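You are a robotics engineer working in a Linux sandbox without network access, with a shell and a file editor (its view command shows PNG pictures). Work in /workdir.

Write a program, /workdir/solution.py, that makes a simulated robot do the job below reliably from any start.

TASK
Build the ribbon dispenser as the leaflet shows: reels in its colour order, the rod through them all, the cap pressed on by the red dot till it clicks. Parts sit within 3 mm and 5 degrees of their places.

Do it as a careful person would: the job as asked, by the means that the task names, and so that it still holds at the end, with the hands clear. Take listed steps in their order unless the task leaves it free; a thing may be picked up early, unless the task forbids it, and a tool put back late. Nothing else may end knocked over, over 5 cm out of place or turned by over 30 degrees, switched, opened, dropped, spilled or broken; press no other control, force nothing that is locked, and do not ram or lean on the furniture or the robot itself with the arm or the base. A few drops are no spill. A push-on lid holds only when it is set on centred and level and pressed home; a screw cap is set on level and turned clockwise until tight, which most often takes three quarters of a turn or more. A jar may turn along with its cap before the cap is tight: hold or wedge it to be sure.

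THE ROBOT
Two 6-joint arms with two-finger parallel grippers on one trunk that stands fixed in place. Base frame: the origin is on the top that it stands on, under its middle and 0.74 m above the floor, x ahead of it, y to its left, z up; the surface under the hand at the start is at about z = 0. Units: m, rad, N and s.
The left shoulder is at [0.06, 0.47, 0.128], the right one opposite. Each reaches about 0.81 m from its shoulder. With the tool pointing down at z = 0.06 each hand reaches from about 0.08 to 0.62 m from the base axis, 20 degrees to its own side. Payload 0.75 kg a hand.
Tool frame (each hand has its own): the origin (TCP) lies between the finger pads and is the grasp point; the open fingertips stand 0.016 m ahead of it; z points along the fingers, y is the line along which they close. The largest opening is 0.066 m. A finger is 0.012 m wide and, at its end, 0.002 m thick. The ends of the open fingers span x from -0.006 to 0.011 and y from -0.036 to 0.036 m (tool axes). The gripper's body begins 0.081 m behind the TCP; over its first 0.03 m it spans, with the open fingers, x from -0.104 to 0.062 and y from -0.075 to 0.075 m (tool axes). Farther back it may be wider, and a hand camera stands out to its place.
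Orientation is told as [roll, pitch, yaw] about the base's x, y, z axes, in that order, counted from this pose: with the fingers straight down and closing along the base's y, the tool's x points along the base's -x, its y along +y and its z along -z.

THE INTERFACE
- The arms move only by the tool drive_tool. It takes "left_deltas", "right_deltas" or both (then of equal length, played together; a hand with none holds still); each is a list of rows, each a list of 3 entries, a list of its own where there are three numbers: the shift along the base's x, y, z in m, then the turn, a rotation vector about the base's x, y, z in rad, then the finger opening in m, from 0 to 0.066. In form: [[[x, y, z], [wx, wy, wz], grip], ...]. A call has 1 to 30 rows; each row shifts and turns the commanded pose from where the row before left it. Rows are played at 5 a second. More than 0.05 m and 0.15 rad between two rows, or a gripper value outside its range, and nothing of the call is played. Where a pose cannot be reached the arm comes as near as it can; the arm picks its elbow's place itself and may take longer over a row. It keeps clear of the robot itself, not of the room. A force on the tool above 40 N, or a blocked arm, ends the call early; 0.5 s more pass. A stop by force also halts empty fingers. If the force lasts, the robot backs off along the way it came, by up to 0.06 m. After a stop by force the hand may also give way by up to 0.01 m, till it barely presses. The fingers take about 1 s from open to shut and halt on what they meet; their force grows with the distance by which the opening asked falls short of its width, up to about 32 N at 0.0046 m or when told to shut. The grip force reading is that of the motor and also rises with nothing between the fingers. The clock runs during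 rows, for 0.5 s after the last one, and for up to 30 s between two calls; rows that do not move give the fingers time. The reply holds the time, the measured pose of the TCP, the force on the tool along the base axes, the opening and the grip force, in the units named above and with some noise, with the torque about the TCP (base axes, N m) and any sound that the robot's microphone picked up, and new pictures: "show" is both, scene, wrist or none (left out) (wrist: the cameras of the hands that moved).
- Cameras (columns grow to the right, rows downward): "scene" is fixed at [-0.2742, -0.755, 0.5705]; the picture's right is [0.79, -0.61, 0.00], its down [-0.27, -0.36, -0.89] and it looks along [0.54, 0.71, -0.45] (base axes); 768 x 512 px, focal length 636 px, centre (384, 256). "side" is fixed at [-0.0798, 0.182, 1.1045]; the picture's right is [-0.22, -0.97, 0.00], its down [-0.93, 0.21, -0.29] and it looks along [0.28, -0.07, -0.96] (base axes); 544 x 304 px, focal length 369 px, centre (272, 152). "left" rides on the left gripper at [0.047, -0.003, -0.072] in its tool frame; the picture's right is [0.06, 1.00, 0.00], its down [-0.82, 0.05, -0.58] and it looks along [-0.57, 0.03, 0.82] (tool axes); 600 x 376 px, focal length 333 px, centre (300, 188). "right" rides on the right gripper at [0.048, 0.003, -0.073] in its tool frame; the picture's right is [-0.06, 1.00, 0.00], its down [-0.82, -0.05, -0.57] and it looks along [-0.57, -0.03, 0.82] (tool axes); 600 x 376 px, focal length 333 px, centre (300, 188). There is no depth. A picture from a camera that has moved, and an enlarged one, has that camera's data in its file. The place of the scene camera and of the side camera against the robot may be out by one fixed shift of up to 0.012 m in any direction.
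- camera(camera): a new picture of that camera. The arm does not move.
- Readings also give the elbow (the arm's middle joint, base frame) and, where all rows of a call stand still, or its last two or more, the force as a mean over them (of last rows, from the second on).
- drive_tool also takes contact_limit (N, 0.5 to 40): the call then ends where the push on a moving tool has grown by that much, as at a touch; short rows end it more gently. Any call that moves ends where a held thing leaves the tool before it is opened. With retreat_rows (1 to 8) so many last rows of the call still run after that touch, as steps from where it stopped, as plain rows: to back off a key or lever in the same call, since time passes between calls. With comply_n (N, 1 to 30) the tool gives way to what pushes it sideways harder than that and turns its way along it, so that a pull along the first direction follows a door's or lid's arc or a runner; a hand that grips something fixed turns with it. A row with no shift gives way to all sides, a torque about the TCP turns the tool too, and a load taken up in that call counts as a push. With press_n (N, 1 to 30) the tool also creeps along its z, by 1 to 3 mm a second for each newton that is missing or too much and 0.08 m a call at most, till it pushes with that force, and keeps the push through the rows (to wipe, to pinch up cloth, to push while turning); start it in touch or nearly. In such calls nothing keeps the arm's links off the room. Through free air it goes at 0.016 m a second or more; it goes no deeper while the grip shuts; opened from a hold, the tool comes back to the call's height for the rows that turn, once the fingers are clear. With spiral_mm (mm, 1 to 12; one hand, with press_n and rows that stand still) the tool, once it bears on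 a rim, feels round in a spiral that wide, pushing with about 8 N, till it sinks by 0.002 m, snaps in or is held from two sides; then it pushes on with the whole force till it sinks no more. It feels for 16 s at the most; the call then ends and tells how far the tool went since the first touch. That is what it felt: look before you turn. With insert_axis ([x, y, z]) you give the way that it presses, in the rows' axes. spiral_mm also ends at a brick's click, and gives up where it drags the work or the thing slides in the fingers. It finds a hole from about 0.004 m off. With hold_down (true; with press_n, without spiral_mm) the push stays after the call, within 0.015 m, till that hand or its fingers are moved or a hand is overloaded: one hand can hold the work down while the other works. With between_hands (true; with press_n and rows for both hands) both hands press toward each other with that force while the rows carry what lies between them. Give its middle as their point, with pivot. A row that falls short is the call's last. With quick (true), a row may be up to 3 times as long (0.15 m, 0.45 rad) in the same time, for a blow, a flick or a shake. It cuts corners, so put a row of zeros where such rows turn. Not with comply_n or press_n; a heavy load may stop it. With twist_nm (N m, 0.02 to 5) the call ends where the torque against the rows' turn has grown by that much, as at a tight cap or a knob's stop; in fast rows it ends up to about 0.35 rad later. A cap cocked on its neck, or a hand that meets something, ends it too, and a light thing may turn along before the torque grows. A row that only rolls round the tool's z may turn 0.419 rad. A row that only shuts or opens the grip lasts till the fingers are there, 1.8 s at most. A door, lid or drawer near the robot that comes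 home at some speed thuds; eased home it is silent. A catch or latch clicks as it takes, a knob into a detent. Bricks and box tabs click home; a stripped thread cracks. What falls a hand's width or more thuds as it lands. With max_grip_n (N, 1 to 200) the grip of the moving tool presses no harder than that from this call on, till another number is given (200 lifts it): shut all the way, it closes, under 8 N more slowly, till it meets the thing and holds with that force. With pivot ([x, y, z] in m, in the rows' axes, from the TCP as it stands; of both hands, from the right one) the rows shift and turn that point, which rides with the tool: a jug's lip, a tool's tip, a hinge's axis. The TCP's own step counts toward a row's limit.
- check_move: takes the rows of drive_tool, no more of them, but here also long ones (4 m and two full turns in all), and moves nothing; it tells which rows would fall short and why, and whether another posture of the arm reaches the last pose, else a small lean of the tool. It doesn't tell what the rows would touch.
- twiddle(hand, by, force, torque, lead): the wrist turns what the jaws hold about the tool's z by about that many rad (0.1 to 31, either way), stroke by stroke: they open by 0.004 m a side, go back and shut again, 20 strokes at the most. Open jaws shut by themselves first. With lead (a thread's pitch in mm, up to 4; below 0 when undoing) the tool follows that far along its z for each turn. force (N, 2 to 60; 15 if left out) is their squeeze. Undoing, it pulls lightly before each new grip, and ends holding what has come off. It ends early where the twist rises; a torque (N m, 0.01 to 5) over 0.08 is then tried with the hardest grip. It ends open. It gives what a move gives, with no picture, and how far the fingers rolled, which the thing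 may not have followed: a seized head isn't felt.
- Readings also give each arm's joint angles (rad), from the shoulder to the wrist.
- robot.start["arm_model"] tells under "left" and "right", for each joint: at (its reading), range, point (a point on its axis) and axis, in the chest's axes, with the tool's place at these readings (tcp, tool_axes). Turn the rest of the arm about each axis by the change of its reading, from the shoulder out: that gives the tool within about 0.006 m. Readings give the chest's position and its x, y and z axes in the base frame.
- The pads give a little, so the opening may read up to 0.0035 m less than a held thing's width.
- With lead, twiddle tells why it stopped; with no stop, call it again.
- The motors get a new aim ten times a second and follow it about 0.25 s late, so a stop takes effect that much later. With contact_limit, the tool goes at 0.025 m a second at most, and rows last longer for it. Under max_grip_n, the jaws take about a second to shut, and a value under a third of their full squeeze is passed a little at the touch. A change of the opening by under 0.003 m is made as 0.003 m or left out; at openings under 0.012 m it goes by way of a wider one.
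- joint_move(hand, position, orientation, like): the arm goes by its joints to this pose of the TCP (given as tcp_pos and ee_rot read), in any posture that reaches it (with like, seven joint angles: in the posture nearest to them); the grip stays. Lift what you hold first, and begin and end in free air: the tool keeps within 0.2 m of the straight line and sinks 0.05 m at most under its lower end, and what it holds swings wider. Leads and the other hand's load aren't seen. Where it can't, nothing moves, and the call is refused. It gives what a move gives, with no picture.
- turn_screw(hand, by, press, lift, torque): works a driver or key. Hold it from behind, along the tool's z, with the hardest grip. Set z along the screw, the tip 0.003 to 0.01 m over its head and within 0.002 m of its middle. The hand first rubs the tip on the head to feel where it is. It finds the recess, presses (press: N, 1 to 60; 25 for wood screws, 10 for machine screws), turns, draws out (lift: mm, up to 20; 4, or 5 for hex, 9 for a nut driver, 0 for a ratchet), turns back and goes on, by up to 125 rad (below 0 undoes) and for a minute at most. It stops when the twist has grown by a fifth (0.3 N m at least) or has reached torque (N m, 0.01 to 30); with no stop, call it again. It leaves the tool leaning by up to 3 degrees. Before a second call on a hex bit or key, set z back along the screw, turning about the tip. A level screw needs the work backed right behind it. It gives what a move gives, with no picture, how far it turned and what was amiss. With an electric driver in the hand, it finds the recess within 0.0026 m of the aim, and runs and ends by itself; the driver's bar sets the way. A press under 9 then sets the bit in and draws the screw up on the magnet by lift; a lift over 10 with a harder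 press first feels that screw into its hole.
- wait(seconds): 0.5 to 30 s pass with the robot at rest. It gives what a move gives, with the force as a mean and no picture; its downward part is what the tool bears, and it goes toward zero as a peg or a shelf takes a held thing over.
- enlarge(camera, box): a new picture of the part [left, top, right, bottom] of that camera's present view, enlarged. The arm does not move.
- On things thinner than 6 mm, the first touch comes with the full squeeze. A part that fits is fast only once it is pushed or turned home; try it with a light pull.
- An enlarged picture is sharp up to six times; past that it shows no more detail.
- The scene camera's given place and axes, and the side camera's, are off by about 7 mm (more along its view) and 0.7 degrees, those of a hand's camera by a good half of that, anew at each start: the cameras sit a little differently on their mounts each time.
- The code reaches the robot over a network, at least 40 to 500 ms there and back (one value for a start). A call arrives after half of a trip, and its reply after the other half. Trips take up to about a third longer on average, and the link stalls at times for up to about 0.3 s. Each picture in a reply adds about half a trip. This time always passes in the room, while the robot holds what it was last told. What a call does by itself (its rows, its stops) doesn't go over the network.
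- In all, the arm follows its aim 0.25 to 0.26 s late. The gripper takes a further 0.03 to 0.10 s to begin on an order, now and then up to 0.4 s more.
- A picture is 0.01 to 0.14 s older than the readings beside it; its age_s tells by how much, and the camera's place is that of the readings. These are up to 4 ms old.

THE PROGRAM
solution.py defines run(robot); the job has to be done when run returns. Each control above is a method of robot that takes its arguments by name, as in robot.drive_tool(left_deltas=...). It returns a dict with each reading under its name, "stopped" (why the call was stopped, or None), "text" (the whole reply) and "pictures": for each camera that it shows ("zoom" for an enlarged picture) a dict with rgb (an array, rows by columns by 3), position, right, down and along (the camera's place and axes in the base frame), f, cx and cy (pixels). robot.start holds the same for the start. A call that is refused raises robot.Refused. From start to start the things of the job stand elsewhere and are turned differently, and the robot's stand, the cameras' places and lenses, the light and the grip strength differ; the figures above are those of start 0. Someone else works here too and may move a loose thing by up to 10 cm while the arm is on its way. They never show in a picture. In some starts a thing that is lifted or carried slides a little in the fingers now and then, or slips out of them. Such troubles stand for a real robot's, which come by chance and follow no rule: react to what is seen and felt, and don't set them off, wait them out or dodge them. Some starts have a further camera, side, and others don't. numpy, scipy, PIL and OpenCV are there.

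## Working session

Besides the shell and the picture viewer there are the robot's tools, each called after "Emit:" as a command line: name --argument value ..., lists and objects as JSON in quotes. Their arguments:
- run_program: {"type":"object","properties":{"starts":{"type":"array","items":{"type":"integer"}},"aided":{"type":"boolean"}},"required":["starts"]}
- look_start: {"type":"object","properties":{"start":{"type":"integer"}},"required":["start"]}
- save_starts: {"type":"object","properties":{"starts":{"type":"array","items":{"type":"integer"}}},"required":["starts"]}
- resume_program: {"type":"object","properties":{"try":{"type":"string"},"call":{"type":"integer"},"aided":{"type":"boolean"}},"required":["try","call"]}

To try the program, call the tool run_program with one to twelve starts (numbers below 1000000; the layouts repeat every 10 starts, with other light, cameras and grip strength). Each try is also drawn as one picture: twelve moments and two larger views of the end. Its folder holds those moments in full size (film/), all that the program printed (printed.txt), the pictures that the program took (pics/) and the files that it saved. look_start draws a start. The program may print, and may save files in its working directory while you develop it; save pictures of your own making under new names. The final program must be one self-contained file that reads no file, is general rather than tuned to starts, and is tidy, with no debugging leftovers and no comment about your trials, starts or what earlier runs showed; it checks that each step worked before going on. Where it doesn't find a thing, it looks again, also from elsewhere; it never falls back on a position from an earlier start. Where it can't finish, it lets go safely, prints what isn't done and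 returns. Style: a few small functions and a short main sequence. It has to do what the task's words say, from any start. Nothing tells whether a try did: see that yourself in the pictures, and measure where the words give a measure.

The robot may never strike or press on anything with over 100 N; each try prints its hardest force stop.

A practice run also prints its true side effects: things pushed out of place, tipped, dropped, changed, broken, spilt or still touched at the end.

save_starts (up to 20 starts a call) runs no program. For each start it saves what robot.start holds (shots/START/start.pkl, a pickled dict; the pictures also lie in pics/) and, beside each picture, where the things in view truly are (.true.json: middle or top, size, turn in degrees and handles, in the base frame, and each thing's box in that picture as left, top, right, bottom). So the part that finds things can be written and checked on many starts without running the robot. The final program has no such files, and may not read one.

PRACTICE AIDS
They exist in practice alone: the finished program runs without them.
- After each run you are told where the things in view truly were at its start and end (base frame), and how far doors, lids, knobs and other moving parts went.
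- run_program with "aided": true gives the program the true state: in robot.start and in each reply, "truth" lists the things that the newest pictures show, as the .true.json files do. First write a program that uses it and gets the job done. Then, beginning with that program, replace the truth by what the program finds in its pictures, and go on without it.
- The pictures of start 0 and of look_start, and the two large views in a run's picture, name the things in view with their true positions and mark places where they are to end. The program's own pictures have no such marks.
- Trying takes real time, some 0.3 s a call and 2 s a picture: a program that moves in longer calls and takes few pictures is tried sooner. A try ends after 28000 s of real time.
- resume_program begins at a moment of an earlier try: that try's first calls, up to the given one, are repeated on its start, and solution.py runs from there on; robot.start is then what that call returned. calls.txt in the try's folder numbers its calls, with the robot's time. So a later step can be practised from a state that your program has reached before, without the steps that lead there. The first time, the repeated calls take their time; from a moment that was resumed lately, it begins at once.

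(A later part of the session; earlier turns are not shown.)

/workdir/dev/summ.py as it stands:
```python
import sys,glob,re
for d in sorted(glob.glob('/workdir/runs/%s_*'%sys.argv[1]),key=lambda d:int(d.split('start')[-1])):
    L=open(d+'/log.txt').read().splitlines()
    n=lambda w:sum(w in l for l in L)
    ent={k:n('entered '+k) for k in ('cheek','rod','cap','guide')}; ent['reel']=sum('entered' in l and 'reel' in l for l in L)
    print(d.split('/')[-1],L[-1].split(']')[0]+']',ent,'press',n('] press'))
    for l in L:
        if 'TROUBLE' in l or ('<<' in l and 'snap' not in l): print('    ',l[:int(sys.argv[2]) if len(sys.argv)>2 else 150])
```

Emit:
run_program --starts '[104,108,213,106,110,111,112,115,117,118,119,128]' --aided true

```text
start 104: the program ran to its end; ended at 787 s after 413 calls; force stops 0; side effects: none; picture: runs/033_start104/film.png
truly, at the start (base frame, m): dispenser base middle [0.173, -0.049, 0.018], turned -73.0 degrees; dispenser cheek middle [0.267, -0.218, 0.043], turned -98.0 degrees; dispenser cheek middle [0.258, -0.277, 0.043], turned -98.0 degrees; red satin reel middle [0.178, 0.183, 0.038], turned -75.0 degrees; yellow satin reel middle [0.147, 0.299, 0.038], turned -75.0 degrees; green satin reel middle [0.193, 0.125, 0.038], turned -75.0 degrees; blue satin reel middle [0.162, 0.241, 0.038], turned -75.0 degrees; guide bar middle [0.244, -0.376, 0.024], turned -98.0 degrees; reel rod middle [0.028, 0.206, 0.024], turned 24.0 degrees; red rod cap middle [0.075, -0.286, 0.02], turned 73.0 degrees; leaflet middle [0.467, -0.025, 0.133], turned -81.0 degrees; orange overlock cone middle [0.53, 0.455, 0.051], turned -90.0 degrees; teal overlock cone middle [0.55, 0.53, 0.051], turned -90.0 degrees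; parts board middle [0.253, -0.312, 0.009], turned -98.0 degrees; reel cradle middle [0.17, 0.212, 0.008], turned -75.0 degrees; cap rest middle [0.075, -0.286, 0.006], turned -107.0 degrees
truly, at the end (base frame, m): dispenser base middle [0.174, -0.052, 0.018], turned -74.0 degrees; dispenser cheek middle [0.206, -0.126, 0.042], turned -73.0 degrees; dispenser cheek middle [0.161, 0.027, 0.042], turned -74.0 degrees; red satin reel middle [0.167, 0.008, 0.048], turned -74.0 degrees; yellow satin reel middle [0.178, -0.032, 0.048], turned -74.0 degrees; green satin reel middle [0.189, -0.069, 0.048], turned -74.0 degrees; blue satin reel middle [0.201, -0.108, 0.048], turned -74.0 degrees; guide bar middle [0.136, -0.063, 0.027], turned -74.0 degrees; reel rod middle [0.182, -0.044, 0.048], turned 16.0 degrees; red rod cap middle [0.212, -0.144, 0.048], turned 17.0 degrees; parts board middle [0.254, -0.312, 0.009], turned -98.0 degrees; cap rest middle [0.075, -0.286, 0.006], turned -107.0 degrees; reel cradle middle [0.169, 0.212, 0.008], turned -76.0 degrees; orange overlock cone middle [0.53, 0.455, 0.051], turned -90.0 degrees; teal overlock cone middle [0.55, 0.53, 0.051], turned -90.0 degrees; rod rest middle [0.031, 0.202, 0.012], turned -66.0 degrees
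Done.

start 108: the program ran to its end; ended at 1104 s after 535 calls; force stops 0; side effects: none; picture: runs/033_start108/film.png
truly, at the start (base frame, m): dispenser base middle [0.143, 0.023, 0.018], turned -75.0 degrees; dispenser cheek middle [0.201, -0.144, 0.043], turned -95.0 degrees; dispenser cheek middle [0.195, -0.204, 0.043], turned -95.0 degrees; red satin reel middle [0.23, 0.293, 0.038], turned -90.0 degrees; yellow satin reel middle [0.231, 0.413, 0.038], turned -90.0 degrees; green satin reel middle [0.23, 0.233, 0.038], turned -90.0 degrees; blue satin reel middle [0.231, 0.353, 0.038], turned -90.0 degrees; guide bar middle [0.187, -0.304, 0.024], turned -95.0 degrees; reel rod middle [0.008, 0.249, 0.024], turned -28.0 degrees; red rod cap middle [0.035, -0.22, 0.02], turned 71.0 degrees; leaflet middle [0.431, 0.017, 0.133], turned -102.0 degrees; reel cradle middle [0.23, 0.323, 0.008], turned -90.0 degrees; parts board middle [0.192, -0.239, 0.009], turned -95.0 degrees; orange overlock cone middle [0.53, 0.505, 0.051], turned -90.0 degrees; cap rest middle [0.035, -0.22, 0.006], turned -109.0 degrees; teal overlock cone middle [0.55, 0.58, 0.051], turned -90.0 degrees
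truly, at the end (base frame, m): dispenser base middle [0.143, 0.022, 0.018], turned -75.0 degrees; dispenser cheek middle [0.173, -0.052, 0.042], turned -75.0 degrees; dispenser cheek middle [0.132, 0.102, 0.042], turned -75.0 degrees; red satin reel middle [0.138, 0.082, 0.048], turned -75.0 degrees; yellow satin reel middle [0.148, 0.042, 0.048], turned -75.0 degrees; green satin reel middle [0.158, 0.004, 0.048], turned -75.0 degrees; blue satin reel middle [0.168, -0.034, 0.048], turned -75.0 degrees; guide bar middle [0.105, 0.012, 0.027], turned -75.0 degrees; reel rod middle [0.152, 0.03, 0.048], turned 15.0 degrees; red rod cap middle [0.178, -0.072, 0.048], turned 15.0 degrees; reel cradle middle [0.229, 0.323, 0.008], turned -90.0 degrees; parts board middle [0.192, -0.239, 0.009], turned -95.0 degrees; orange overlock cone middle [0.53, 0.505, 0.051], turned -90.0 degrees; rod rest middle [0.007, 0.244, 0.012], turned -117.0 degrees; cap rest middle [0.034, -0.22, 0.006], turned -109.0 degrees; teal overlock cone middle [0.55, 0.58, 0.051], turned -90.0 degrees
Trouble with the red reel: the red reel is not in its place
Done.

start 213: the program ran to its end; ended at 995 s after 486 calls; force stops 0; side effects: none; picture: runs/033_start213/film.png
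truly, at the start (base frame, m): dispenser base middle [0.176, -0.06, 0.018], turned -63.0 degrees; dispenser cheek middle [0.262, -0.234, 0.043], turned -106.0 degrees; dispenser cheek middle [0.245, -0.292, 0.043], turned -106.0 degrees; red satin reel middle [0.162, 0.17, 0.038], turned -104.0 degrees; yellow satin reel middle [0.191, 0.287, 0.038], turned -104.0 degrees; green satin reel middle [0.147, 0.112, 0.038], turned -104.0 degrees; blue satin reel middle [0.176, 0.228, 0.038], turned -104.0 degrees; guide bar middle [0.217, -0.388, 0.024], turned -106.0 degrees; reel rod middle [0.003, 0.222, 0.024], turned -32.0 degrees; red rod cap middle [0.1, -0.238, 0.02], turned 82.0 degrees; leaflet middle [0.427, -0.042, 0.133], turned -92.0 degrees; orange overlock cone middle [0.53, 0.405, 0.051], turned -90.0 degrees; reel cradle middle [0.169, 0.199, 0.008], turned -104.0 degrees; teal overlock cone middle [0.55, 0.48, 0.051], turned -90.0 degrees; parts board middle [0.236, -0.325, 0.009], turned -106.0 degrees; cap rest middle [0.1, -0.238, 0.006], turned -98.0 degrees
truly, at the end (base frame, m): dispenser base middle [0.176, -0.062, 0.018], turned -63.0 degrees; dispenser cheek middle [0.149, 0.013, 0.042], turned -63.0 degrees; dispenser cheek middle [0.222, -0.128, 0.042], turned -63.0 degrees; red satin reel middle [0.159, -0.004, 0.048], turned -63.0 degrees; yellow satin reel middle [0.177, -0.041, 0.048], turned -63.0 degrees; green satin reel middle [0.195, -0.076, 0.048], turned -63.0 degrees; blue satin reel middle [0.212, -0.111, 0.048], turned -63.0 degrees; guide bar middle [0.141, -0.079, 0.027], turned -63.0 degrees; reel rod middle [0.183, -0.053, 0.048], turned 27.0 degrees; red rod cap middle [0.231, -0.146, 0.048], turned -153.0 degrees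; parts board middle [0.236, -0.325, 0.009], turned -106.0 degrees; reel cradle middle [0.168, 0.2, 0.008], turned -104.0 degrees; orange overlock cone middle [0.53, 0.405, 0.051], turned -90.0 degrees; cap rest middle [0.099, -0.237, 0.006], turned -98.0 degrees; teal overlock cone middle [0.55, 0.48, 0.051], turned -90.0 degrees; rod rest middle [0.001, 0.218, 0.012], turned -122.0 degrees
Trouble with the cap: the fingers did not get hold
Done.

start 106: the program ran to its end; ended at 764 s after 407 calls; force stops 0; side effects: none; picture: runs/033_start106/film.png
truly, at the start (base frame, m): dispenser base middle [0.181, 0.062, 0.018], turned -87.0 degrees; dispenser cheek middle [0.186, -0.1, 0.043], turned -91.0 degrees; dispenser cheek middle [0.184, -0.16, 0.043], turned -91.0 degrees; red satin reel middle [0.189, 0.317, 0.038], turned -101.0 degrees; yellow satin reel middle [0.211, 0.435, 0.038], turned -101.0 degrees; green satin reel middle [0.177, 0.258, 0.038], turned -101.0 degrees; blue satin reel middle [0.2, 0.376, 0.038], turned -101.0 degrees; guide bar middle [0.183, -0.26, 0.024], turned -91.0 degrees; reel rod middle [0.01, 0.242, 0.024], turned 7.0 degrees; red rod cap middle [0.098, -0.172, 0.02], turned 127.0 degrees; leaflet middle [0.433, 0.012, 0.133], turned -108.0 degrees; parts board middle [0.184, -0.195, 0.009], turned -91.0 degrees; reel cradle middle [0.194, 0.347, 0.008], turned -101.0 degrees; cap rest middle [0.098, -0.172, 0.006], turned -53.0 degrees; orange overlock cone middle [0.53, 0.505, 0.051], turned -90.0 degrees; teal overlock cone middle [0.55, 0.58, 0.051], turned -90.0 degrees
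truly, at the end (base frame, m): dispenser base middle [0.181, 0.059, 0.018], turned -87.0 degrees; dispenser cheek middle [0.195, -0.02, 0.042], turned -87.0 degrees; dispenser cheek middle [0.187, 0.139, 0.042], turned -87.0 degrees; red satin reel middle [0.188, 0.119, 0.048], turned -87.0 degrees; yellow satin reel middle [0.19, 0.078, 0.048], turned -87.0 degrees; green satin reel middle [0.192, 0.039, 0.048], turned -87.0 degrees; blue satin reel middle [0.194, -0.002, 0.048], turned -87.0 degrees; guide bar middle [0.142, 0.058, 0.027], turned -87.0 degrees; reel rod middle [0.191, 0.065, 0.048], turned -177.0 degrees; red rod cap middle [0.196, -0.039, 0.048], turned 3.0 degrees; reel cradle middle [0.192, 0.347, 0.008], turned -101.0 degrees; orange overlock cone middle [0.53, 0.505, 0.051], turned -90.0 degrees; parts board middle [0.184, -0.195, 0.009], turned -91.0 degrees; teal overlock cone middle [0.55, 0.58, 0.051], turned -90.0 degrees; cap rest middle [0.098, -0.172, 0.006], turned -53.0 degrees; rod rest middle [0.01, 0.237, 0.012], turned -83.0 degrees
Done.

start 110: the program ran to its end; ended at 773 s after 449 calls; force stops 0; side effects: none; picture: runs/033_start110/film.png
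truly, at the start (base frame, m): dispenser base middle [0.202, 0.037, 0.018], turned -94.0 degrees; dispenser cheek middle [0.211, -0.124, 0.043], turned -104.0 degrees; dispenser cheek middle [0.196, -0.182, 0.043], turned -104.0 degrees; red satin reel middle [0.249, 0.284, 0.038], turned -61.0 degrees; yellow satin reel middle [0.19, 0.389, 0.038], turned -61.0 degrees; green satin reel middle [0.278, 0.232, 0.038], turned -61.0 degrees; blue satin reel middle [0.219, 0.336, 0.038], turned -61.0 degrees; guide bar middle [0.171, -0.279, 0.024], turned -104.0 degrees; reel rod middle [0.029, 0.167, 0.024], turned 10.0 degrees; red rod cap middle [-0.001, -0.175, 0.02], turned 123.0 degrees; reel cradle middle [0.234, 0.31, 0.008], turned -61.0 degrees; parts board middle [0.188, -0.216, 0.009], turned -104.0 degrees; leaflet middle [0.47, 0.051, 0.133], turned -88.0 degrees; orange overlock cone middle [0.53, 0.505, 0.051], turned -90.0 degrees; rod rest middle [0.03, 0.163, 0.012], turned -80.0 degrees
truly, at the end (base frame, m): dispenser base middle [0.202, 0.037, 0.018], turned -96.0 degrees; dispenser cheek middle [0.204, -0.044, 0.042], turned -96.0 degrees; dispenser cheek middle [0.22, 0.115, 0.042], turned -96.0 degrees; red satin reel middle [0.218, 0.095, 0.048], turned -96.0 degrees; yellow satin reel middle [0.214, 0.054, 0.048], turned -96.0 degrees; green satin reel middle [0.21, 0.015, 0.048], turned -96.0 degrees; blue satin reel middle [0.206, -0.024, 0.048], turned -96.0 degrees; guide bar middle [0.163, 0.04, 0.027], turned -95.0 degrees; reel rod middle [0.213, 0.041, 0.048], turned -6.0 degrees; red rod cap middle [0.203, -0.063, 0.048], turned 174.0 degrees; reel cradle middle [0.233, 0.31, 0.008], turned -61.0 degrees; parts board middle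 [0.187, -0.216, 0.009], turned -104.0 degrees; orange overlock cone middle [0.53, 0.505, 0.051], turned -90.0 degrees; teal overlock cone middle [0.55, 0.58, 0.051], turned -90.0 degrees; rod rest middle [0.03, 0.163, 0.012], turned -80.0 degrees
Done.

start 111: the program ran to its end; ended at 935 s after 473 calls; force stops 0; side effects: none; picture: runs/033_start111/film.png
truly, at the start (base frame, m): dispenser base middle [0.183, -0.087, 0.018], turned -89.0 degrees; dispenser cheek middle [0.308, -0.195, 0.043], turned -88.0 degrees; dispenser cheek middle [0.31, -0.255, 0.043], turned -88.0 degrees; red satin reel middle [0.168, 0.205, 0.038], turned -99.0 degrees; yellow satin reel middle [0.186, 0.323, 0.038], turned -99.0 degrees; green satin reel middle [0.159, 0.146, 0.038], turned -99.0 degrees; blue satin reel middle [0.177, 0.264, 0.038], turned -99.0 degrees; guide bar middle [0.313, -0.355, 0.024], turned -88.0 degrees; reel rod middle [0.022, 0.214, 0.024], turned 8.0 degrees; red rod cap middle [0.024, -0.224, 0.02], turned 115.0 degrees; leaflet middle [0.417, 0.077, 0.133], turned -93.0 degrees; parts board middle [0.311, -0.29, 0.009], turned -88.0 degrees; reel cradle middle [0.173, 0.235, 0.008], turned -99.0 degrees; orange overlock cone middle [0.53, 0.405, 0.051], turned -90.0 degrees; teal overlock cone middle [0.55, 0.48, 0.051], turned -90.0 degrees; cap rest middle [0.024, -0.224, 0.006], turned -65.0 degrees
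truly, at the end (base frame, m): dispenser base middle [0.173, 0.021, 0.018], turned -91.0 degrees; dispenser cheek middle [0.17, 0.239, 0.034], turned -110.0 degrees; dispenser cheek middle [0.184, 0.101, 0.042], turned -91.0 degrees; red satin reel middle [0.162, 0.193, 0.038], turned -99.0 degrees; yellow satin reel middle [0.182, -0.041, 0.048], turned -91.0 degrees; green satin reel middle [0.183, -0.001, 0.048], turned -91.0 degrees; blue satin reel middle [0.183, 0.292, 0.028], turned -116.0 degrees; guide bar middle [0.313, -0.355, 0.024], turned -88.0 degrees; reel rod middle [0.022, 0.214, 0.024], turned 8.0 degrees; red rod cap middle [0.024, -0.224, 0.02], turned 115.0 degrees; parts board middle [0.311, -0.29, 0.009], turned -88.0 degrees; reel cradle middle [0.171, 0.249, 0.008], turned -99.0 degrees; orange overlock cone middle [0.53, 0.405, 0.051], turned -90.0 degrees; teal overlock cone middle [0.55, 0.48, 0.051], turned -90.0 degrees; cap rest middle [0.024, -0.224, 0.006], turned -65.0 degrees; rod rest middle [0.024, 0.21, 0.012], turned -82.0 degrees
Trouble with the blue reel: the left hand met something
Trouble with the blue reel: the blue reel is not where it was seen
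Trouble with the blue reel: the base is not where it was
Trouble with the yellow reel: the yellow reel is not found
Trouble with the yellow reel: the yellow reel is not found
Trouble with the yellow reel: the yellow reel is not found
Trouble with the yellow reel: the yellow reel is not found
Trouble with the yellow reel: the yellow reel is not found
Not done: yellow reel, red reel, rod, cap, guide bar

start 112: the program ran to its end; ended at 1060 s after 553 calls; force stops 0; side effects: none; picture: runs/033_start112/film.png
truly, at the start (base frame, m): dispenser base middle [0.149, -0.046, 0.018], turned -107.0 degrees; dispenser cheek middle [0.223, -0.265, 0.043], turned -88.0 degrees; dispenser cheek middle [0.225, -0.325, 0.043], turned -88.0 degrees; red satin reel middle [0.32, 0.104, 0.038], turned -77.0 degrees; yellow satin reel middle [0.292, 0.221, 0.038], turned -77.0 degrees; green satin reel middle [0.333, 0.046, 0.038], turned -77.0 degrees; blue satin reel middle [0.306, 0.163, 0.038], turned -77.0 degrees; guide bar middle [0.228, -0.425, 0.024], turned -88.0 degrees; reel rod middle [0.11, 0.257, 0.024], turned -25.0 degrees; red rod cap middle [-0.008, -0.265, 0.02], turned 120.0 degrees; leaflet middle [0.491, -0.124, 0.133], turned -92.0 degrees; orange overlock cone middle [0.53, 0.405, 0.051], turned -90.0 degrees; reel cradle middle [0.313, 0.133, 0.008], turned -77.0 degrees; teal overlock cone middle [0.55, 0.48, 0.051], turned -90.0 degrees; rod rest middle [0.109, 0.253, 0.012], turned -115.0 degrees; parts board middle [0.226, -0.36, 0.009], turned -88.0 degrees
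truly, at the end (base frame, m): dispenser base middle [0.148, -0.05, 0.018], turned -108.0 degrees; dispenser cheek middle [0.134, -0.129, 0.042], turned -108.0 degrees; dispenser cheek middle [0.182, 0.023, 0.042], turned -108.0 degrees; red satin reel middle [0.176, 0.004, 0.048], turned -108.0 degrees; yellow satin reel middle [0.164, -0.035, 0.048], turned -108.0 degrees; green satin reel middle [0.151, -0.073, 0.048], turned -108.0 degrees; blue satin reel middle [0.139, -0.111, 0.048], turned -108.0 degrees; guide bar middle [0.121, -0.055, 0.028], turned -109.0 degrees; reel rod middle [0.16, -0.048, 0.048], turned -18.0 degrees; red rod cap middle [0.128, -0.148, 0.048], turned 162.0 degrees; parts board middle [0.225, -0.36, 0.009], turned -88.0 degrees; rod rest middle [0.109, 0.253, 0.012], turned -115.0 degrees; orange overlock cone middle [0.53, 0.405, 0.051], turned -90.0 degrees; teal overlock cone middle [0.55, 0.48, 0.051], turned -90.0 degrees; reel cradle middle [0.312, 0.133, 0.008], turned -77.0 degrees; cap rest middle [-0.009, -0.266, 0.006], turned -60.0 degrees
Trouble with the guide bar: the guide bar is not in its place
Trouble with the guide bar: the guide bar is not found
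Trouble with the guide bar: the guide bar is not found
Trouble with the guide bar: the guide bar is not found
Trouble with the guide bar: the guide bar is not found
Not done: guide bar

start 115: the program ran to its end; ended at 676 s after 335 calls; force stops 0; side effects: none; picture: runs/033_start115/film.png
truly, at the start (base frame, m): dispenser base middle [0.202, -0.045, 0.018], turned -58.0 degrees; dispenser cheek middle [0.326, -0.224, 0.043], turned -118.0 degrees; dispenser cheek middle [0.298, -0.277, 0.043], turned -118.0 degrees; red satin reel middle [0.223, 0.182, 0.038], turned -76.0 degrees; yellow satin reel middle [0.194, 0.298, 0.038], turned -76.0 degrees; green satin reel middle [0.238, 0.124, 0.038], turned -76.0 degrees; blue satin reel middle [0.208, 0.24, 0.038], turned -76.0 degrees; guide bar middle [0.251, -0.365, 0.024], turned -118.0 degrees; reel rod middle [0.024, 0.224, 0.024], turned -23.0 degrees; red rod cap middle [0.015, -0.286, 0.02], turned 94.0 degrees; leaflet middle [0.464, 0.063, 0.133], turned -95.0 degrees; reel cradle middle [0.216, 0.211, 0.008], turned -76.0 degrees; parts board middle [0.281, -0.307, 0.009], turned -118.0 degrees; orange overlock cone middle [0.53, 0.405, 0.051], turned -90.0 degrees; teal overlock cone middle [0.55, 0.48, 0.051], turned -90.0 degrees; rod rest middle [0.023, 0.22, 0.012], turned -113.0 degrees
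truly, at the end (base frame, m): dispenser base middle [0.202, -0.047, 0.018], turned -57.0 degrees; dispenser cheek middle [0.254, -0.108, 0.042], turned -57.0 degrees; dispenser cheek middle [0.166, 0.025, 0.042], turned -57.0 degrees; red satin reel middle [0.177, 0.01, 0.048], turned -57.0 degrees; yellow satin reel middle [0.2, -0.026, 0.048], turned -57.0 degrees; green satin reel middle [0.222, -0.058, 0.048], turned -57.0 degrees; blue satin reel middle [0.244, -0.092, 0.048], turned -57.0 degrees; guide bar middle [0.251, -0.365, 0.024], turned -118.0 degrees; reel rod middle [0.207, -0.037, 0.048], turned 33.0 degrees; red rod cap middle [0.015, -0.286, 0.02], turned 94.0 degrees; cap rest middle [0.015, -0.286, 0.006], turned -86.0 degrees; parts board middle [0.282, -0.307, 0.009], turned -118.0 degrees; reel cradle middle [0.213, 0.211, 0.008], turned -75.0 degrees; orange overlock cone middle [0.53, 0.405, 0.051], turned -90.0 degrees; teal overlock cone middle [0.55, 0.48, 0.051], turned -90.0 degrees; rod rest middle [0.022, 0.22, 0.012], turned -113.0 degrees
Trouble with the cap: a move was cut short: out of reach
Trouble with the cap: a move was cut short: out of reach
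Trouble with the cap: a move was cut short: out of reach
Trouble with the cap: a move was cut short: out of reach
Trouble with the cap: a move was cut short: out of reach
Not done: cap, guide bar

start 117: the program ran to its end; ended at 765 s after 478 calls; force stops 0; side effects: none; picture: runs/033_start117/film.png
truly, at the start (base frame, m): dispenser base middle [0.204, -0.039, 0.018], turned -83.0 degrees; dispenser cheek middle [0.232, -0.254, 0.043], turned -81.0 degrees; dispenser cheek middle [0.242, -0.313, 0.043], turned -81.0 degrees; red satin reel middle [0.233, 0.2, 0.038], turned -88.0 degrees; yellow satin reel middle [0.228, 0.32, 0.038], turned -88.0 degrees; green satin reel middle [0.235, 0.14, 0.038], turned -88.0 degrees; blue satin reel middle [0.23, 0.26, 0.038], turned -88.0 degrees; guide bar middle [0.258, -0.412, 0.024], turned -81.0 degrees; reel rod middle [0.085, 0.222, 0.024], turned -1.0 degrees; red rod cap middle [0.144, -0.329, 0.02], turned 101.0 degrees; leaflet middle [0.447, 0.036, 0.133], turned -97.0 degrees; orange overlock cone middle [0.53, 0.405, 0.051], turned -90.0 degrees; teal overlock cone middle [0.55, 0.48, 0.051], turned -90.0 degrees; reel cradle middle [0.231, 0.23, 0.008], turned -88.0 degrees; rod rest middle [0.086, 0.218, 0.012], turned -91.0 degrees; parts board middle [0.247, -0.348, 0.009], turned -81.0 degrees
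truly, at the end (base frame, m): dispenser base middle [0.204, -0.043, 0.018], turned -84.0 degrees; dispenser cheek middle [0.222, -0.121, 0.042], turned -84.0 degrees; dispenser cheek middle [0.205, 0.038, 0.042], turned -84.0 degrees; red satin reel middle [0.208, 0.016, 0.048], turned -84.0 degrees; yellow satin reel middle [0.212, -0.023, 0.048], turned -84.0 degrees; green satin reel middle [0.216, -0.063, 0.048], turned -84.0 degrees; blue satin reel middle [0.221, -0.103, 0.048], turned -84.0 degrees; guide bar middle [0.165, -0.047, 0.027], turned -84.0 degrees; reel rod middle [0.213, -0.036, 0.048], turned 6.0 degrees; red rod cap middle [0.224, -0.14, 0.048], turned -175.0 degrees; parts board middle [0.248, -0.347, 0.009], turned -81.0 degrees; cap rest middle [0.144, -0.328, 0.006], turned -79.0 degrees; reel cradle middle [0.23, 0.23, 0.008], turned -88.0 degrees; orange overlock cone middle [0.53, 0.405, 0.051], turned -90.0 degrees; rod rest middle [0.085, 0.218, 0.012], turned -91.0 degrees; teal overlock cone middle [0.55, 0.48, 0.051], turned -90.0 degrees
Done.

start 118: the program ran to its end; ended at 779 s after 395 calls; force stops 0; side effects: none; picture: runs/033_start118/film.png
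truly, at the start (base frame, m): dispenser base middle [0.143, 0.023, 0.018], turned -75.0 degrees; dispenser cheek middle [0.201, -0.144, 0.043], turned -95.0 degrees; dispenser cheek middle [0.195, -0.204, 0.043], turned -95.0 degrees; red satin reel middle [0.23, 0.293, 0.038], turned -90.0 degrees; yellow satin reel middle [0.231, 0.413, 0.038], turned -90.0 degrees; green satin reel middle [0.23, 0.233, 0.038], turned -90.0 degrees; blue satin reel middle [0.231, 0.353, 0.038], turned -90.0 degrees; guide bar middle [0.187, -0.304, 0.024], turned -95.0 degrees; reel rod middle [0.008, 0.249, 0.024], turned -28.0 degrees; red rod cap middle [0.035, -0.22, 0.02], turned 71.0 degrees; reel cradle middle [0.23, 0.323, 0.008], turned -90.0 degrees; orange overlock cone middle [0.53, 0.505, 0.051], turned -90.0 degrees; teal overlock cone middle [0.55, 0.58, 0.051], turned -90.0 degrees; parts board middle [0.192, -0.239, 0.009], turned -95.0 degrees; rod rest middle [0.007, 0.244, 0.012], turned -117.0 degrees
truly, at the end (base frame, m): dispenser base middle [0.144, 0.019, 0.018], turned -75.0 degrees; dispenser cheek middle [0.133, 0.099, 0.042], turned -75.0 degrees; dispenser cheek middle [0.174, -0.056, 0.042], turned -75.0 degrees; red satin reel middle [0.138, 0.079, 0.048], turned -75.0 degrees; yellow satin reel middle [0.149, 0.04, 0.048], turned -75.0 degrees; green satin reel middle [0.159, 0.001, 0.048], turned -75.0 degrees; blue satin reel middle [0.169, -0.038, 0.048], turned -75.0 degrees; guide bar middle [0.106, 0.01, 0.027], turned -75.0 degrees; reel rod middle [0.152, 0.028, 0.048], turned 15.0 degrees; red rod cap middle [0.179, -0.074, 0.048], turned -165.0 degrees; reel cradle middle [0.231, 0.323, 0.008], turned -90.0 degrees; parts board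 middle [0.191, -0.239, 0.009], turned -94.0 degrees; orange overlock cone middle [0.53, 0.505, 0.051], turned -90.0 degrees; rod rest middle [0.006, 0.245, 0.012], turned -117.0 degrees; cap rest middle [0.034, -0.22, 0.006], turned -109.0 degrees; teal overlock cone middle [0.55, 0.58, 0.051], turned -90.0 degrees
Done.

start 119: the program ran to its end; ended at 682 s after 408 calls; force stops 0; side effects: none; picture: runs/033_start119/film.png
truly, at the start (base frame, m): dispenser base middle [0.206, 0.063, 0.018], turned -101.0 degrees; dispenser cheek middle [0.268, -0.128, 0.043], turned -123.0 degrees; dispenser cheek middle [0.236, -0.178, 0.043], turned -123.0 degrees; red satin reel middle [0.236, 0.311, 0.038], turned -104.0 degrees; yellow satin reel middle [0.265, 0.427, 0.038], turned -104.0 degrees; green satin reel middle [0.222, 0.252, 0.038], turned -104.0 degrees; blue satin reel middle [0.25, 0.369, 0.038], turned -104.0 degrees; guide bar middle [0.182, -0.262, 0.024], turned -123.0 degrees; reel rod middle [0.058, 0.201, 0.024], turned 23.0 degrees; red rod cap middle [0.062, -0.232, 0.02], turned 58.0 degrees; orange overlock cone middle [0.53, 0.505, 0.051], turned -90.0 degrees; reel cradle middle [0.243, 0.34, 0.008], turned -104.0 degrees; teal overlock cone middle [0.55, 0.58, 0.051], turned -90.0 degrees; parts board middle [0.217, -0.208, 0.009], turned -123.0 degrees; leaflet middle [0.452, 0.094, 0.133], turned -88.0 degrees
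truly, at the end (base frame, m): dispenser base middle [0.207, 0.061, 0.018], turned -101.0 degrees; dispenser cheek middle [0.202, -0.019, 0.042], turned -101.0 degrees; dispenser cheek middle [0.232, 0.138, 0.042], turned -101.0 degrees; red satin reel middle [0.227, 0.117, 0.048], turned -101.0 degrees; yellow satin reel middle [0.22, 0.078, 0.048], turned -101.0 degrees; green satin reel middle [0.212, 0.039, 0.048], turned -101.0 degrees; blue satin reel middle [0.205, -0.001, 0.048], turned -101.0 degrees; guide bar middle [0.168, 0.069, 0.027], turned -101.0 degrees; reel rod middle [0.218, 0.065, 0.048], turned -11.0 degrees; red rod cap middle [0.198, -0.038, 0.048], turned 169.0 degrees; reel cradle middle [0.242, 0.34, 0.008], turned -104.0 degrees; parts board middle [0.217, -0.207, 0.009], turned -123.0 degrees; orange overlock cone middle [0.53, 0.505, 0.051], turned -90.0 degrees; cap rest middle [0.062, -0.232, 0.006], turned -122.0 degrees; teal overlock cone middle [0.55, 0.58, 0.051], turned -90.0 degrees; rod rest middle [0.06, 0.197, 0.012], turned -67.0 degrees
Done.

start 128: the program ran to its end; ended at 1114 s after 486 calls; force stops 0; side effects: none; picture: runs/033_start128/film.png
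truly, at the start (base frame, m): dispenser base middle [0.143, 0.023, 0.018], turned -75.0 degrees; dispenser cheek middle [0.201, -0.144, 0.043], turned -95.0 degrees; dispenser cheek middle [0.195, -0.204, 0.043], turned -95.0 degrees; red satin reel middle [0.23, 0.293, 0.038], turned -90.0 degrees; yellow satin reel middle [0.231, 0.413, 0.038], turned -90.0 degrees; green satin reel middle [0.23, 0.233, 0.038], turned -90.0 degrees; blue satin reel middle [0.231, 0.353, 0.038], turned -90.0 degrees; guide bar middle [0.187, -0.304, 0.024], turned -95.0 degrees; reel rod middle [0.008, 0.249, 0.024], turned -28.0 degrees; red rod cap middle [0.035, -0.22, 0.02], turned 71.0 degrees; orange overlock cone middle [0.53, 0.505, 0.051], turned -90.0 degrees; reel cradle middle [0.23, 0.323, 0.008], turned -90.0 degrees; teal overlock cone middle [0.55, 0.58, 0.051], turned -90.0 degrees; parts board middle [0.192, -0.239, 0.009], turned -95.0 degrees
truly, at the end (base frame, m): dispenser base middle [0.144, 0.019, 0.018], turned -76.0 degrees; dispenser cheek middle [0.173, -0.056, 0.042], turned -76.0 degrees; dispenser cheek middle [0.134, 0.099, 0.042], turned -76.0 degrees; red satin reel middle [0.139, 0.079, 0.048], turned -76.0 degrees; yellow satin reel middle [0.149, 0.04, 0.048], turned -76.0 degrees; green satin reel middle [0.158, 0.001, 0.048], turned -76.0 degrees; blue satin reel middle [0.168, -0.036, 0.048], turned -76.0 degrees; guide bar middle [0.106, 0.01, 0.027], turned -76.0 degrees; reel rod middle [0.153, 0.027, 0.048], turned 14.0 degrees; red rod cap middle [0.178, -0.075, 0.048], turned -166.0 degrees; reel cradle middle [0.229, 0.323, 0.008], turned -91.0 degrees; parts board middle [0.192, -0.238, 0.009], turned -95.0 degrees; orange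 overlock cone middle [0.53, 0.505, 0.051], turned -90.0 degrees; cap rest middle [0.034, -0.22, 0.006], turned -109.0 degrees; rod rest middle [0.007, 0.244, 0.012], turned -117.0 degrees; teal overlock cone middle [0.55, 0.58, 0.051], turned -90.0 degrees
Done.
```

```bash
cd /workdir; python3 dev/summ.py 033 170; grep -n -A42 "STEP 2" runs/033_start111/log.txt | cut -c1-220
```

```text
033_start104 [c406 t766 p57] {'cheek': 2, 'rod': 2, 'cap': 1, 'guide': 1, 'reel': 4} press 9
033_start106 [c400 t743 p104] {'cheek': 2, 'rod': 2, 'cap': 1, 'guide': 1, 'reel': 4} press 8
033_start108 [c528 t1073 p350] {'cheek': 2, 'rod': 2, 'cap': 1, 'guide': 5, 'reel': 5} press 28
     [c213 t411 p77] TROUBLE red reel the red reel is not in its place
033_start110 [c443 t755 p96] {'cheek': 2, 'rod': 2, 'cap': 1, 'guide': 4, 'reel': 4} press 13
033_start111 [c471 t929 p110] {'cheek': 2, 'rod': 0, 'cap': 0, 'guide': 0, 'reel': 3} press 0
     [c133 t269 p30] TROUBLE blue reel the left hand met something
     [c217 t451 p61] TROUBLE blue reel the blue reel is not where it was seen
     [c246 t500 p64] TROUBLE blue reel the base is not where it was
     [c390 t789 p108] TROUBLE yellow reel the yellow reel is not found
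     [c410 t824 p109] TROUBLE yellow reel the yellow reel is not found
     [c430 t858 p109] TROUBLE yellow reel the yellow reel is not found
     [c450 t893 p110] TROUBLE yellow reel the yellow reel is not found
     [c471 t929 p110] TROUBLE yellow reel the yellow reel is not found
033_start112 [c549 t1047 p203] {'cheek': 2, 'rod': 2, 'cap': 1, 'guide': 1, 'reel': 4} press 9
     [c463 t873 p166] TROUBLE guide bar the guide bar is not in its place
     [c486 t920 p175] TROUBLE guide bar the guide bar is not found
     [c507 t962 p185] TROUBLE guide bar the guide bar is not found
     [c528 t1004 p194] TROUBLE guide bar the guide bar is not found
     [c549 t1047 p203] TROUBLE guide bar the guide bar is not found
033_start115 [c335 t675 p104] {'cheek': 2, 'rod': 2, 'cap': 0, 'guide': 0, 'reel': 4} press 0
     [c317 t646 p104]   << drive_tool {'right hand out of reach, approached as far as the arm can': "row 5 (row 5: the arm would meet the robot's body; short by 0.009 m and 0.
     [c317 t646 p104] TROUBLE cap a move was cut short: out of reach
     [c319 t648 p104]   << drive_tool {'right hand out of reach, approached as far as the arm can': "row 1 (row 1: the arm would meet the robot's body; short by 0.009 m and 0.
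     [c319 t648 p104] TROUBLE cap a move was cut short: out of reach
     [c321 t651 p104]   << drive_tool {'right hand out of reach, approached as far as the arm can': "row 1 (row 1: the arm would meet the robot's body; short by 0.009 m and 0.
     [c321 t651 p104] TROUBLE cap a move was cut short: out of reach
     [c323 t653 p104]   << drive_tool {'right hand out of reach, approached as far as the arm can': "row 1 (row 1: the arm would meet the robot's body; short by 0.009 m and 0.
     [c323 t653 p104] TROUBLE cap a move was cut short: out of reach
     [c325 t656 p104]   << drive_tool {'right hand out of reach, approached as far as the arm can': "row 1 (row 1: the arm would meet the robot's body; short by 0.009 m and 0.
     [c325 t656 p104] TROUBLE cap a move was cut short: out of reach
     [c327 t658 p104]   << drive_tool {'right hand out of reach, approached as far as the arm can': "row 1 (row 1: the arm would meet the robot's body; short by 0.009 m and 0.
     [c334 t674 p104]   << drive_tool {'right hand out of reach, approached as far as the arm can': "row 1 (row 1: the arm would meet the robot's body; short by 0.009 m and 0.
     [c335 t675 p104]   << drive_tool {'right hand out of reach, approached as far as the arm can': "row 1 (row 1: the arm would meet the robot's body; short by 0.008 m and 0.
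033_start117 [c472 t747 p80] {'cheek': 2, 'rod': 2, 'cap': 1, 'guide': 2, 'reel': 6} press 8
033_start118 [c390 t763 p204] {'cheek': 2, 'rod': 2, 'cap': 1, 'guide': 2, 'reel': 4} press 9
033_start119 [c403 t666 p92] {'cheek': 2, 'rod': 2, 'cap': 1, 'guide': 2, 'reel': 4} press 9
033_start128 [c481 t1096 p348] {'cheek': 2, 'rod': 2, 'cap': 1, 'guide': 4, 'reel': 4} press 12
033_start213 [c481 t978 p197] {'cheek': 2, 'rod': 2, 'cap': 1, 'guide': 2, 'reel': 4} press 14
     [c346 t743 p164] TROUBLE cap the fingers did not get hold
70:[c81 t159 p18] STEP 2 call 81
71-[c87 t172 p19] #29 mount ['None 0.97/130 [ 4.5  0.1 -1.3  0.4 -0.2  0.3]']
72-[c87 t172 p23] #30 base ['None 0.92/232 [  1.3 -11.9  -0.    0.2  -0.3   0.1]']
73-[c87 t172 p23]    learn left [20.75 20.17  0.88  1.54  0.98  1.28] chi 16.39
74-[c92 t186 p25] #31 sight [-6.   5.3  9.2  0.5 -3.   0.5] ['BASE 0.98/355 [-0.3  0.1  0.6  0.1  0.1 -0. ]', 'CHEEK 0.84/84', 'CHEEK 0.99/69']
75-[c92 t186 p25]    learn left [-3.8   4.89  9.84  0.75 -2.35  0.55] chi 52.31
76-[c92 t186 p25]    learn left [-3.8   4.89  9.84  0.75 -2.35  0.55] chi 46.53
77-[c95 t194 p25] #32 sight [-1.   2.6 -1.1  0.5  0.2  0.4] ['BASE 0.98/327 [-0.   0.1  0.4  0.3  0.2 -0. ]', 'CHEEK 0.89/106', 'CHEEK 0.98/68']
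78-[c95 t194 p25]    learn left [-4.76  7.48  8.77  1.24 -2.18  1.  ] chi 44.54
79-[c95 t194 p25]    learn left [-4.76  7.48  8.77  1.24 -2.18  1.  ] chi 41.28
80-[c98 t201 p26] #33 red reel ['REEL 0.99/126 [ 0.1 -0.  -0.2 -0.  -0.6  0.2]']
81-[c98 t201 p26] #34 yellow reel ['REEL 0.96/121 [-0.2  0.1 -0.5 -0.1  0.2  0.1]']
82-[c98 t201 p27] #35 green reel ['REEL 0.99/130 [ 0.   0.   0.  -0.  -0.6  0.2]']
83-[c98 t201 p28] #36 blue reel ['REEL 0.99/123 [-0.2  0.1 -0.5  0.   0.5  0.1]']
84-[c99 t201 p28] hold (0, 0, 3) 20 0 margin 10
85-[c104 t212 p30] #37 pick blue reel [-6.1 -0.1 -3.2  0.3  1.   1.7] z 33.4 ['REEL 0.97/329 [-6.1  4.9  5.7  0.3  1.   1.7]']
86-[c108 t222 p30] grip 53.6 [-0.37 -0.5   0.46  0.12  0.22 -0.08]
87-[c115 t237 p30] #38 sight [ 4.9 -0.2  2.2 -0.6  0.4 -0.7] ['BASE 0.92/208 [-0.  -0.   0.1 -0.   0.1 -0. ]', 'CHEEK 0.00/0', 'CHEEK 0.74/20']
88-[c115 t237 p30]    learn left [ 0.09  7.34 11.16  0.68 -1.76  0.3 ] chi 19.01
89-[c115 t237 p30] #39 measure blue reel [-5.4 -0.2  2.9  0.9  0.1  0.1] ['REEL 0.95/405 [-5.4 -0.2  2.9  0.9  0.1  0.1]']
90-[c115 t237 p30]    truth blue satin reel est-true [-7.81  4.01  0.88] yaw -88.0 tilt 2 est pitch 1.24
91-[c119 t244 p30] #40 sight [-0.8  0.7  0.1  0.   0.1 -0.1] ['BASE 0.94/216 [-0. -0.  0. -0.  0. -0.]', 'CHEEK 0.00/0', 'CHEEK 0.00/0']
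92-[c119 t244 p30]    learn left [-1.04  0.75  0.6   0.14 -0.98  0.04] chi 7.32
93-[c119 t244 p30] #41 measure blue reel [-0.   0.  -0.   0.4  0.   0.1] ['REEL 0.95/404 [-0.   0.  -0.   0.4  0.   0.1]']
94-[c119 t244 p30]    truth blue satin reel est-true [-7.87  3.4   1.13] yaw -89.0 tilt 1 est pitch 0.67
95-[c119 t244 p30] line up blue reel [-3.  0. 22.] [ 0.46  0.37 -1.23  0.52 -0.06  0.39] in hand [   5.18   -0.15   -1.73    0.12 -159.87    1.88]
96-[c128 t259 p30] #42 sight [-0.5 -0.1  0.  -0.  -0.2 -0.1] ['BASE 0.96/209 [ 0. -0. -0.  0. -0. -0.]', 'CHEEK 0.00/0', 'CHEEK 0.00/0']
97-[c128 t259 p30]    learn left [-0.85  0.17  0.24  0.08 -0.76 -0.06] chi 4.9
98-[c128 t259 p30] #43 measure blue reel [-0.3 -0.   0.2  0.2 -0.1  0.3] ['REEL 0.95/401 [-0.3 -0.   0.2  0.2 -0.1  0.3]']
99-[c128 t259 p30]    truth blue satin reel est-true [-8.04  4.03  0.42] yaw -89.0 tilt 1 est pitch 0.91
100-[c128 t259 p30] line up blue reel [ 0.  0. 11.] [ 1.22  0.4   5.16  0.2  -0.35  0.24] in hand [   5.36   -0.2    -1.98   -0.18 -159.94    2.19]
101-[c133 t269 p30] TROUBLE blue reel the left hand met something
102-[c155 t312 p30] hold (0, 0, 3) 20 0 margin 10
103-[c158 t316 p32] #44 pick blue reel [-0.8  6.8  3.2  0.2  1.3  5.2] z 36.6 ['REEL 0.46/324 [-0.8  1.8 -1.4  0.2  1.3  5.2]']
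104-[c161 t323 p34] #45 blue reel ['REEL 0.54/140 [-1.1  0.7  0.4  0.1 -0.8 -6.4]']
105-[c164 t329 p36] #46 blue reel ['REEL 0.72/85 [ 4.9 -7.7 -0.2  0.  -0.1  4.6]']
106-[c165 t329 p36] hold (0, 0, 3) 20 0 margin 10
107-[c168 t337 p38] #47 pick blue reel [ 0.5 -5.  -0.2  0.1 -2.2  9.3] z 37.5 ['REEL 0.56/206 [ 0.5 -0.  -0.5  0.1 -2.2  9.3]']
108-[c171 t344 p40] #48 blue reel ['REEL 0.51/126 [ 0.  -0.1  0.3  0.1 -0.7  0.1]']
109-[c174 t352 p40] #49 blue reel ['REEL 0.66/60 [-0.1 -0.   0.1 -0.   0.1  0. ]']
110-[c177 t358 p41] #50 blue reel []
111-[c180 t364 p43] #51 blue reel ['REEL 0.70/113 [ 3.   4.6 -0.   0.  -2.1 11.2]']
112-[c181 t364 p43] hold (0, 0, 3) 20 0 margin 10
```

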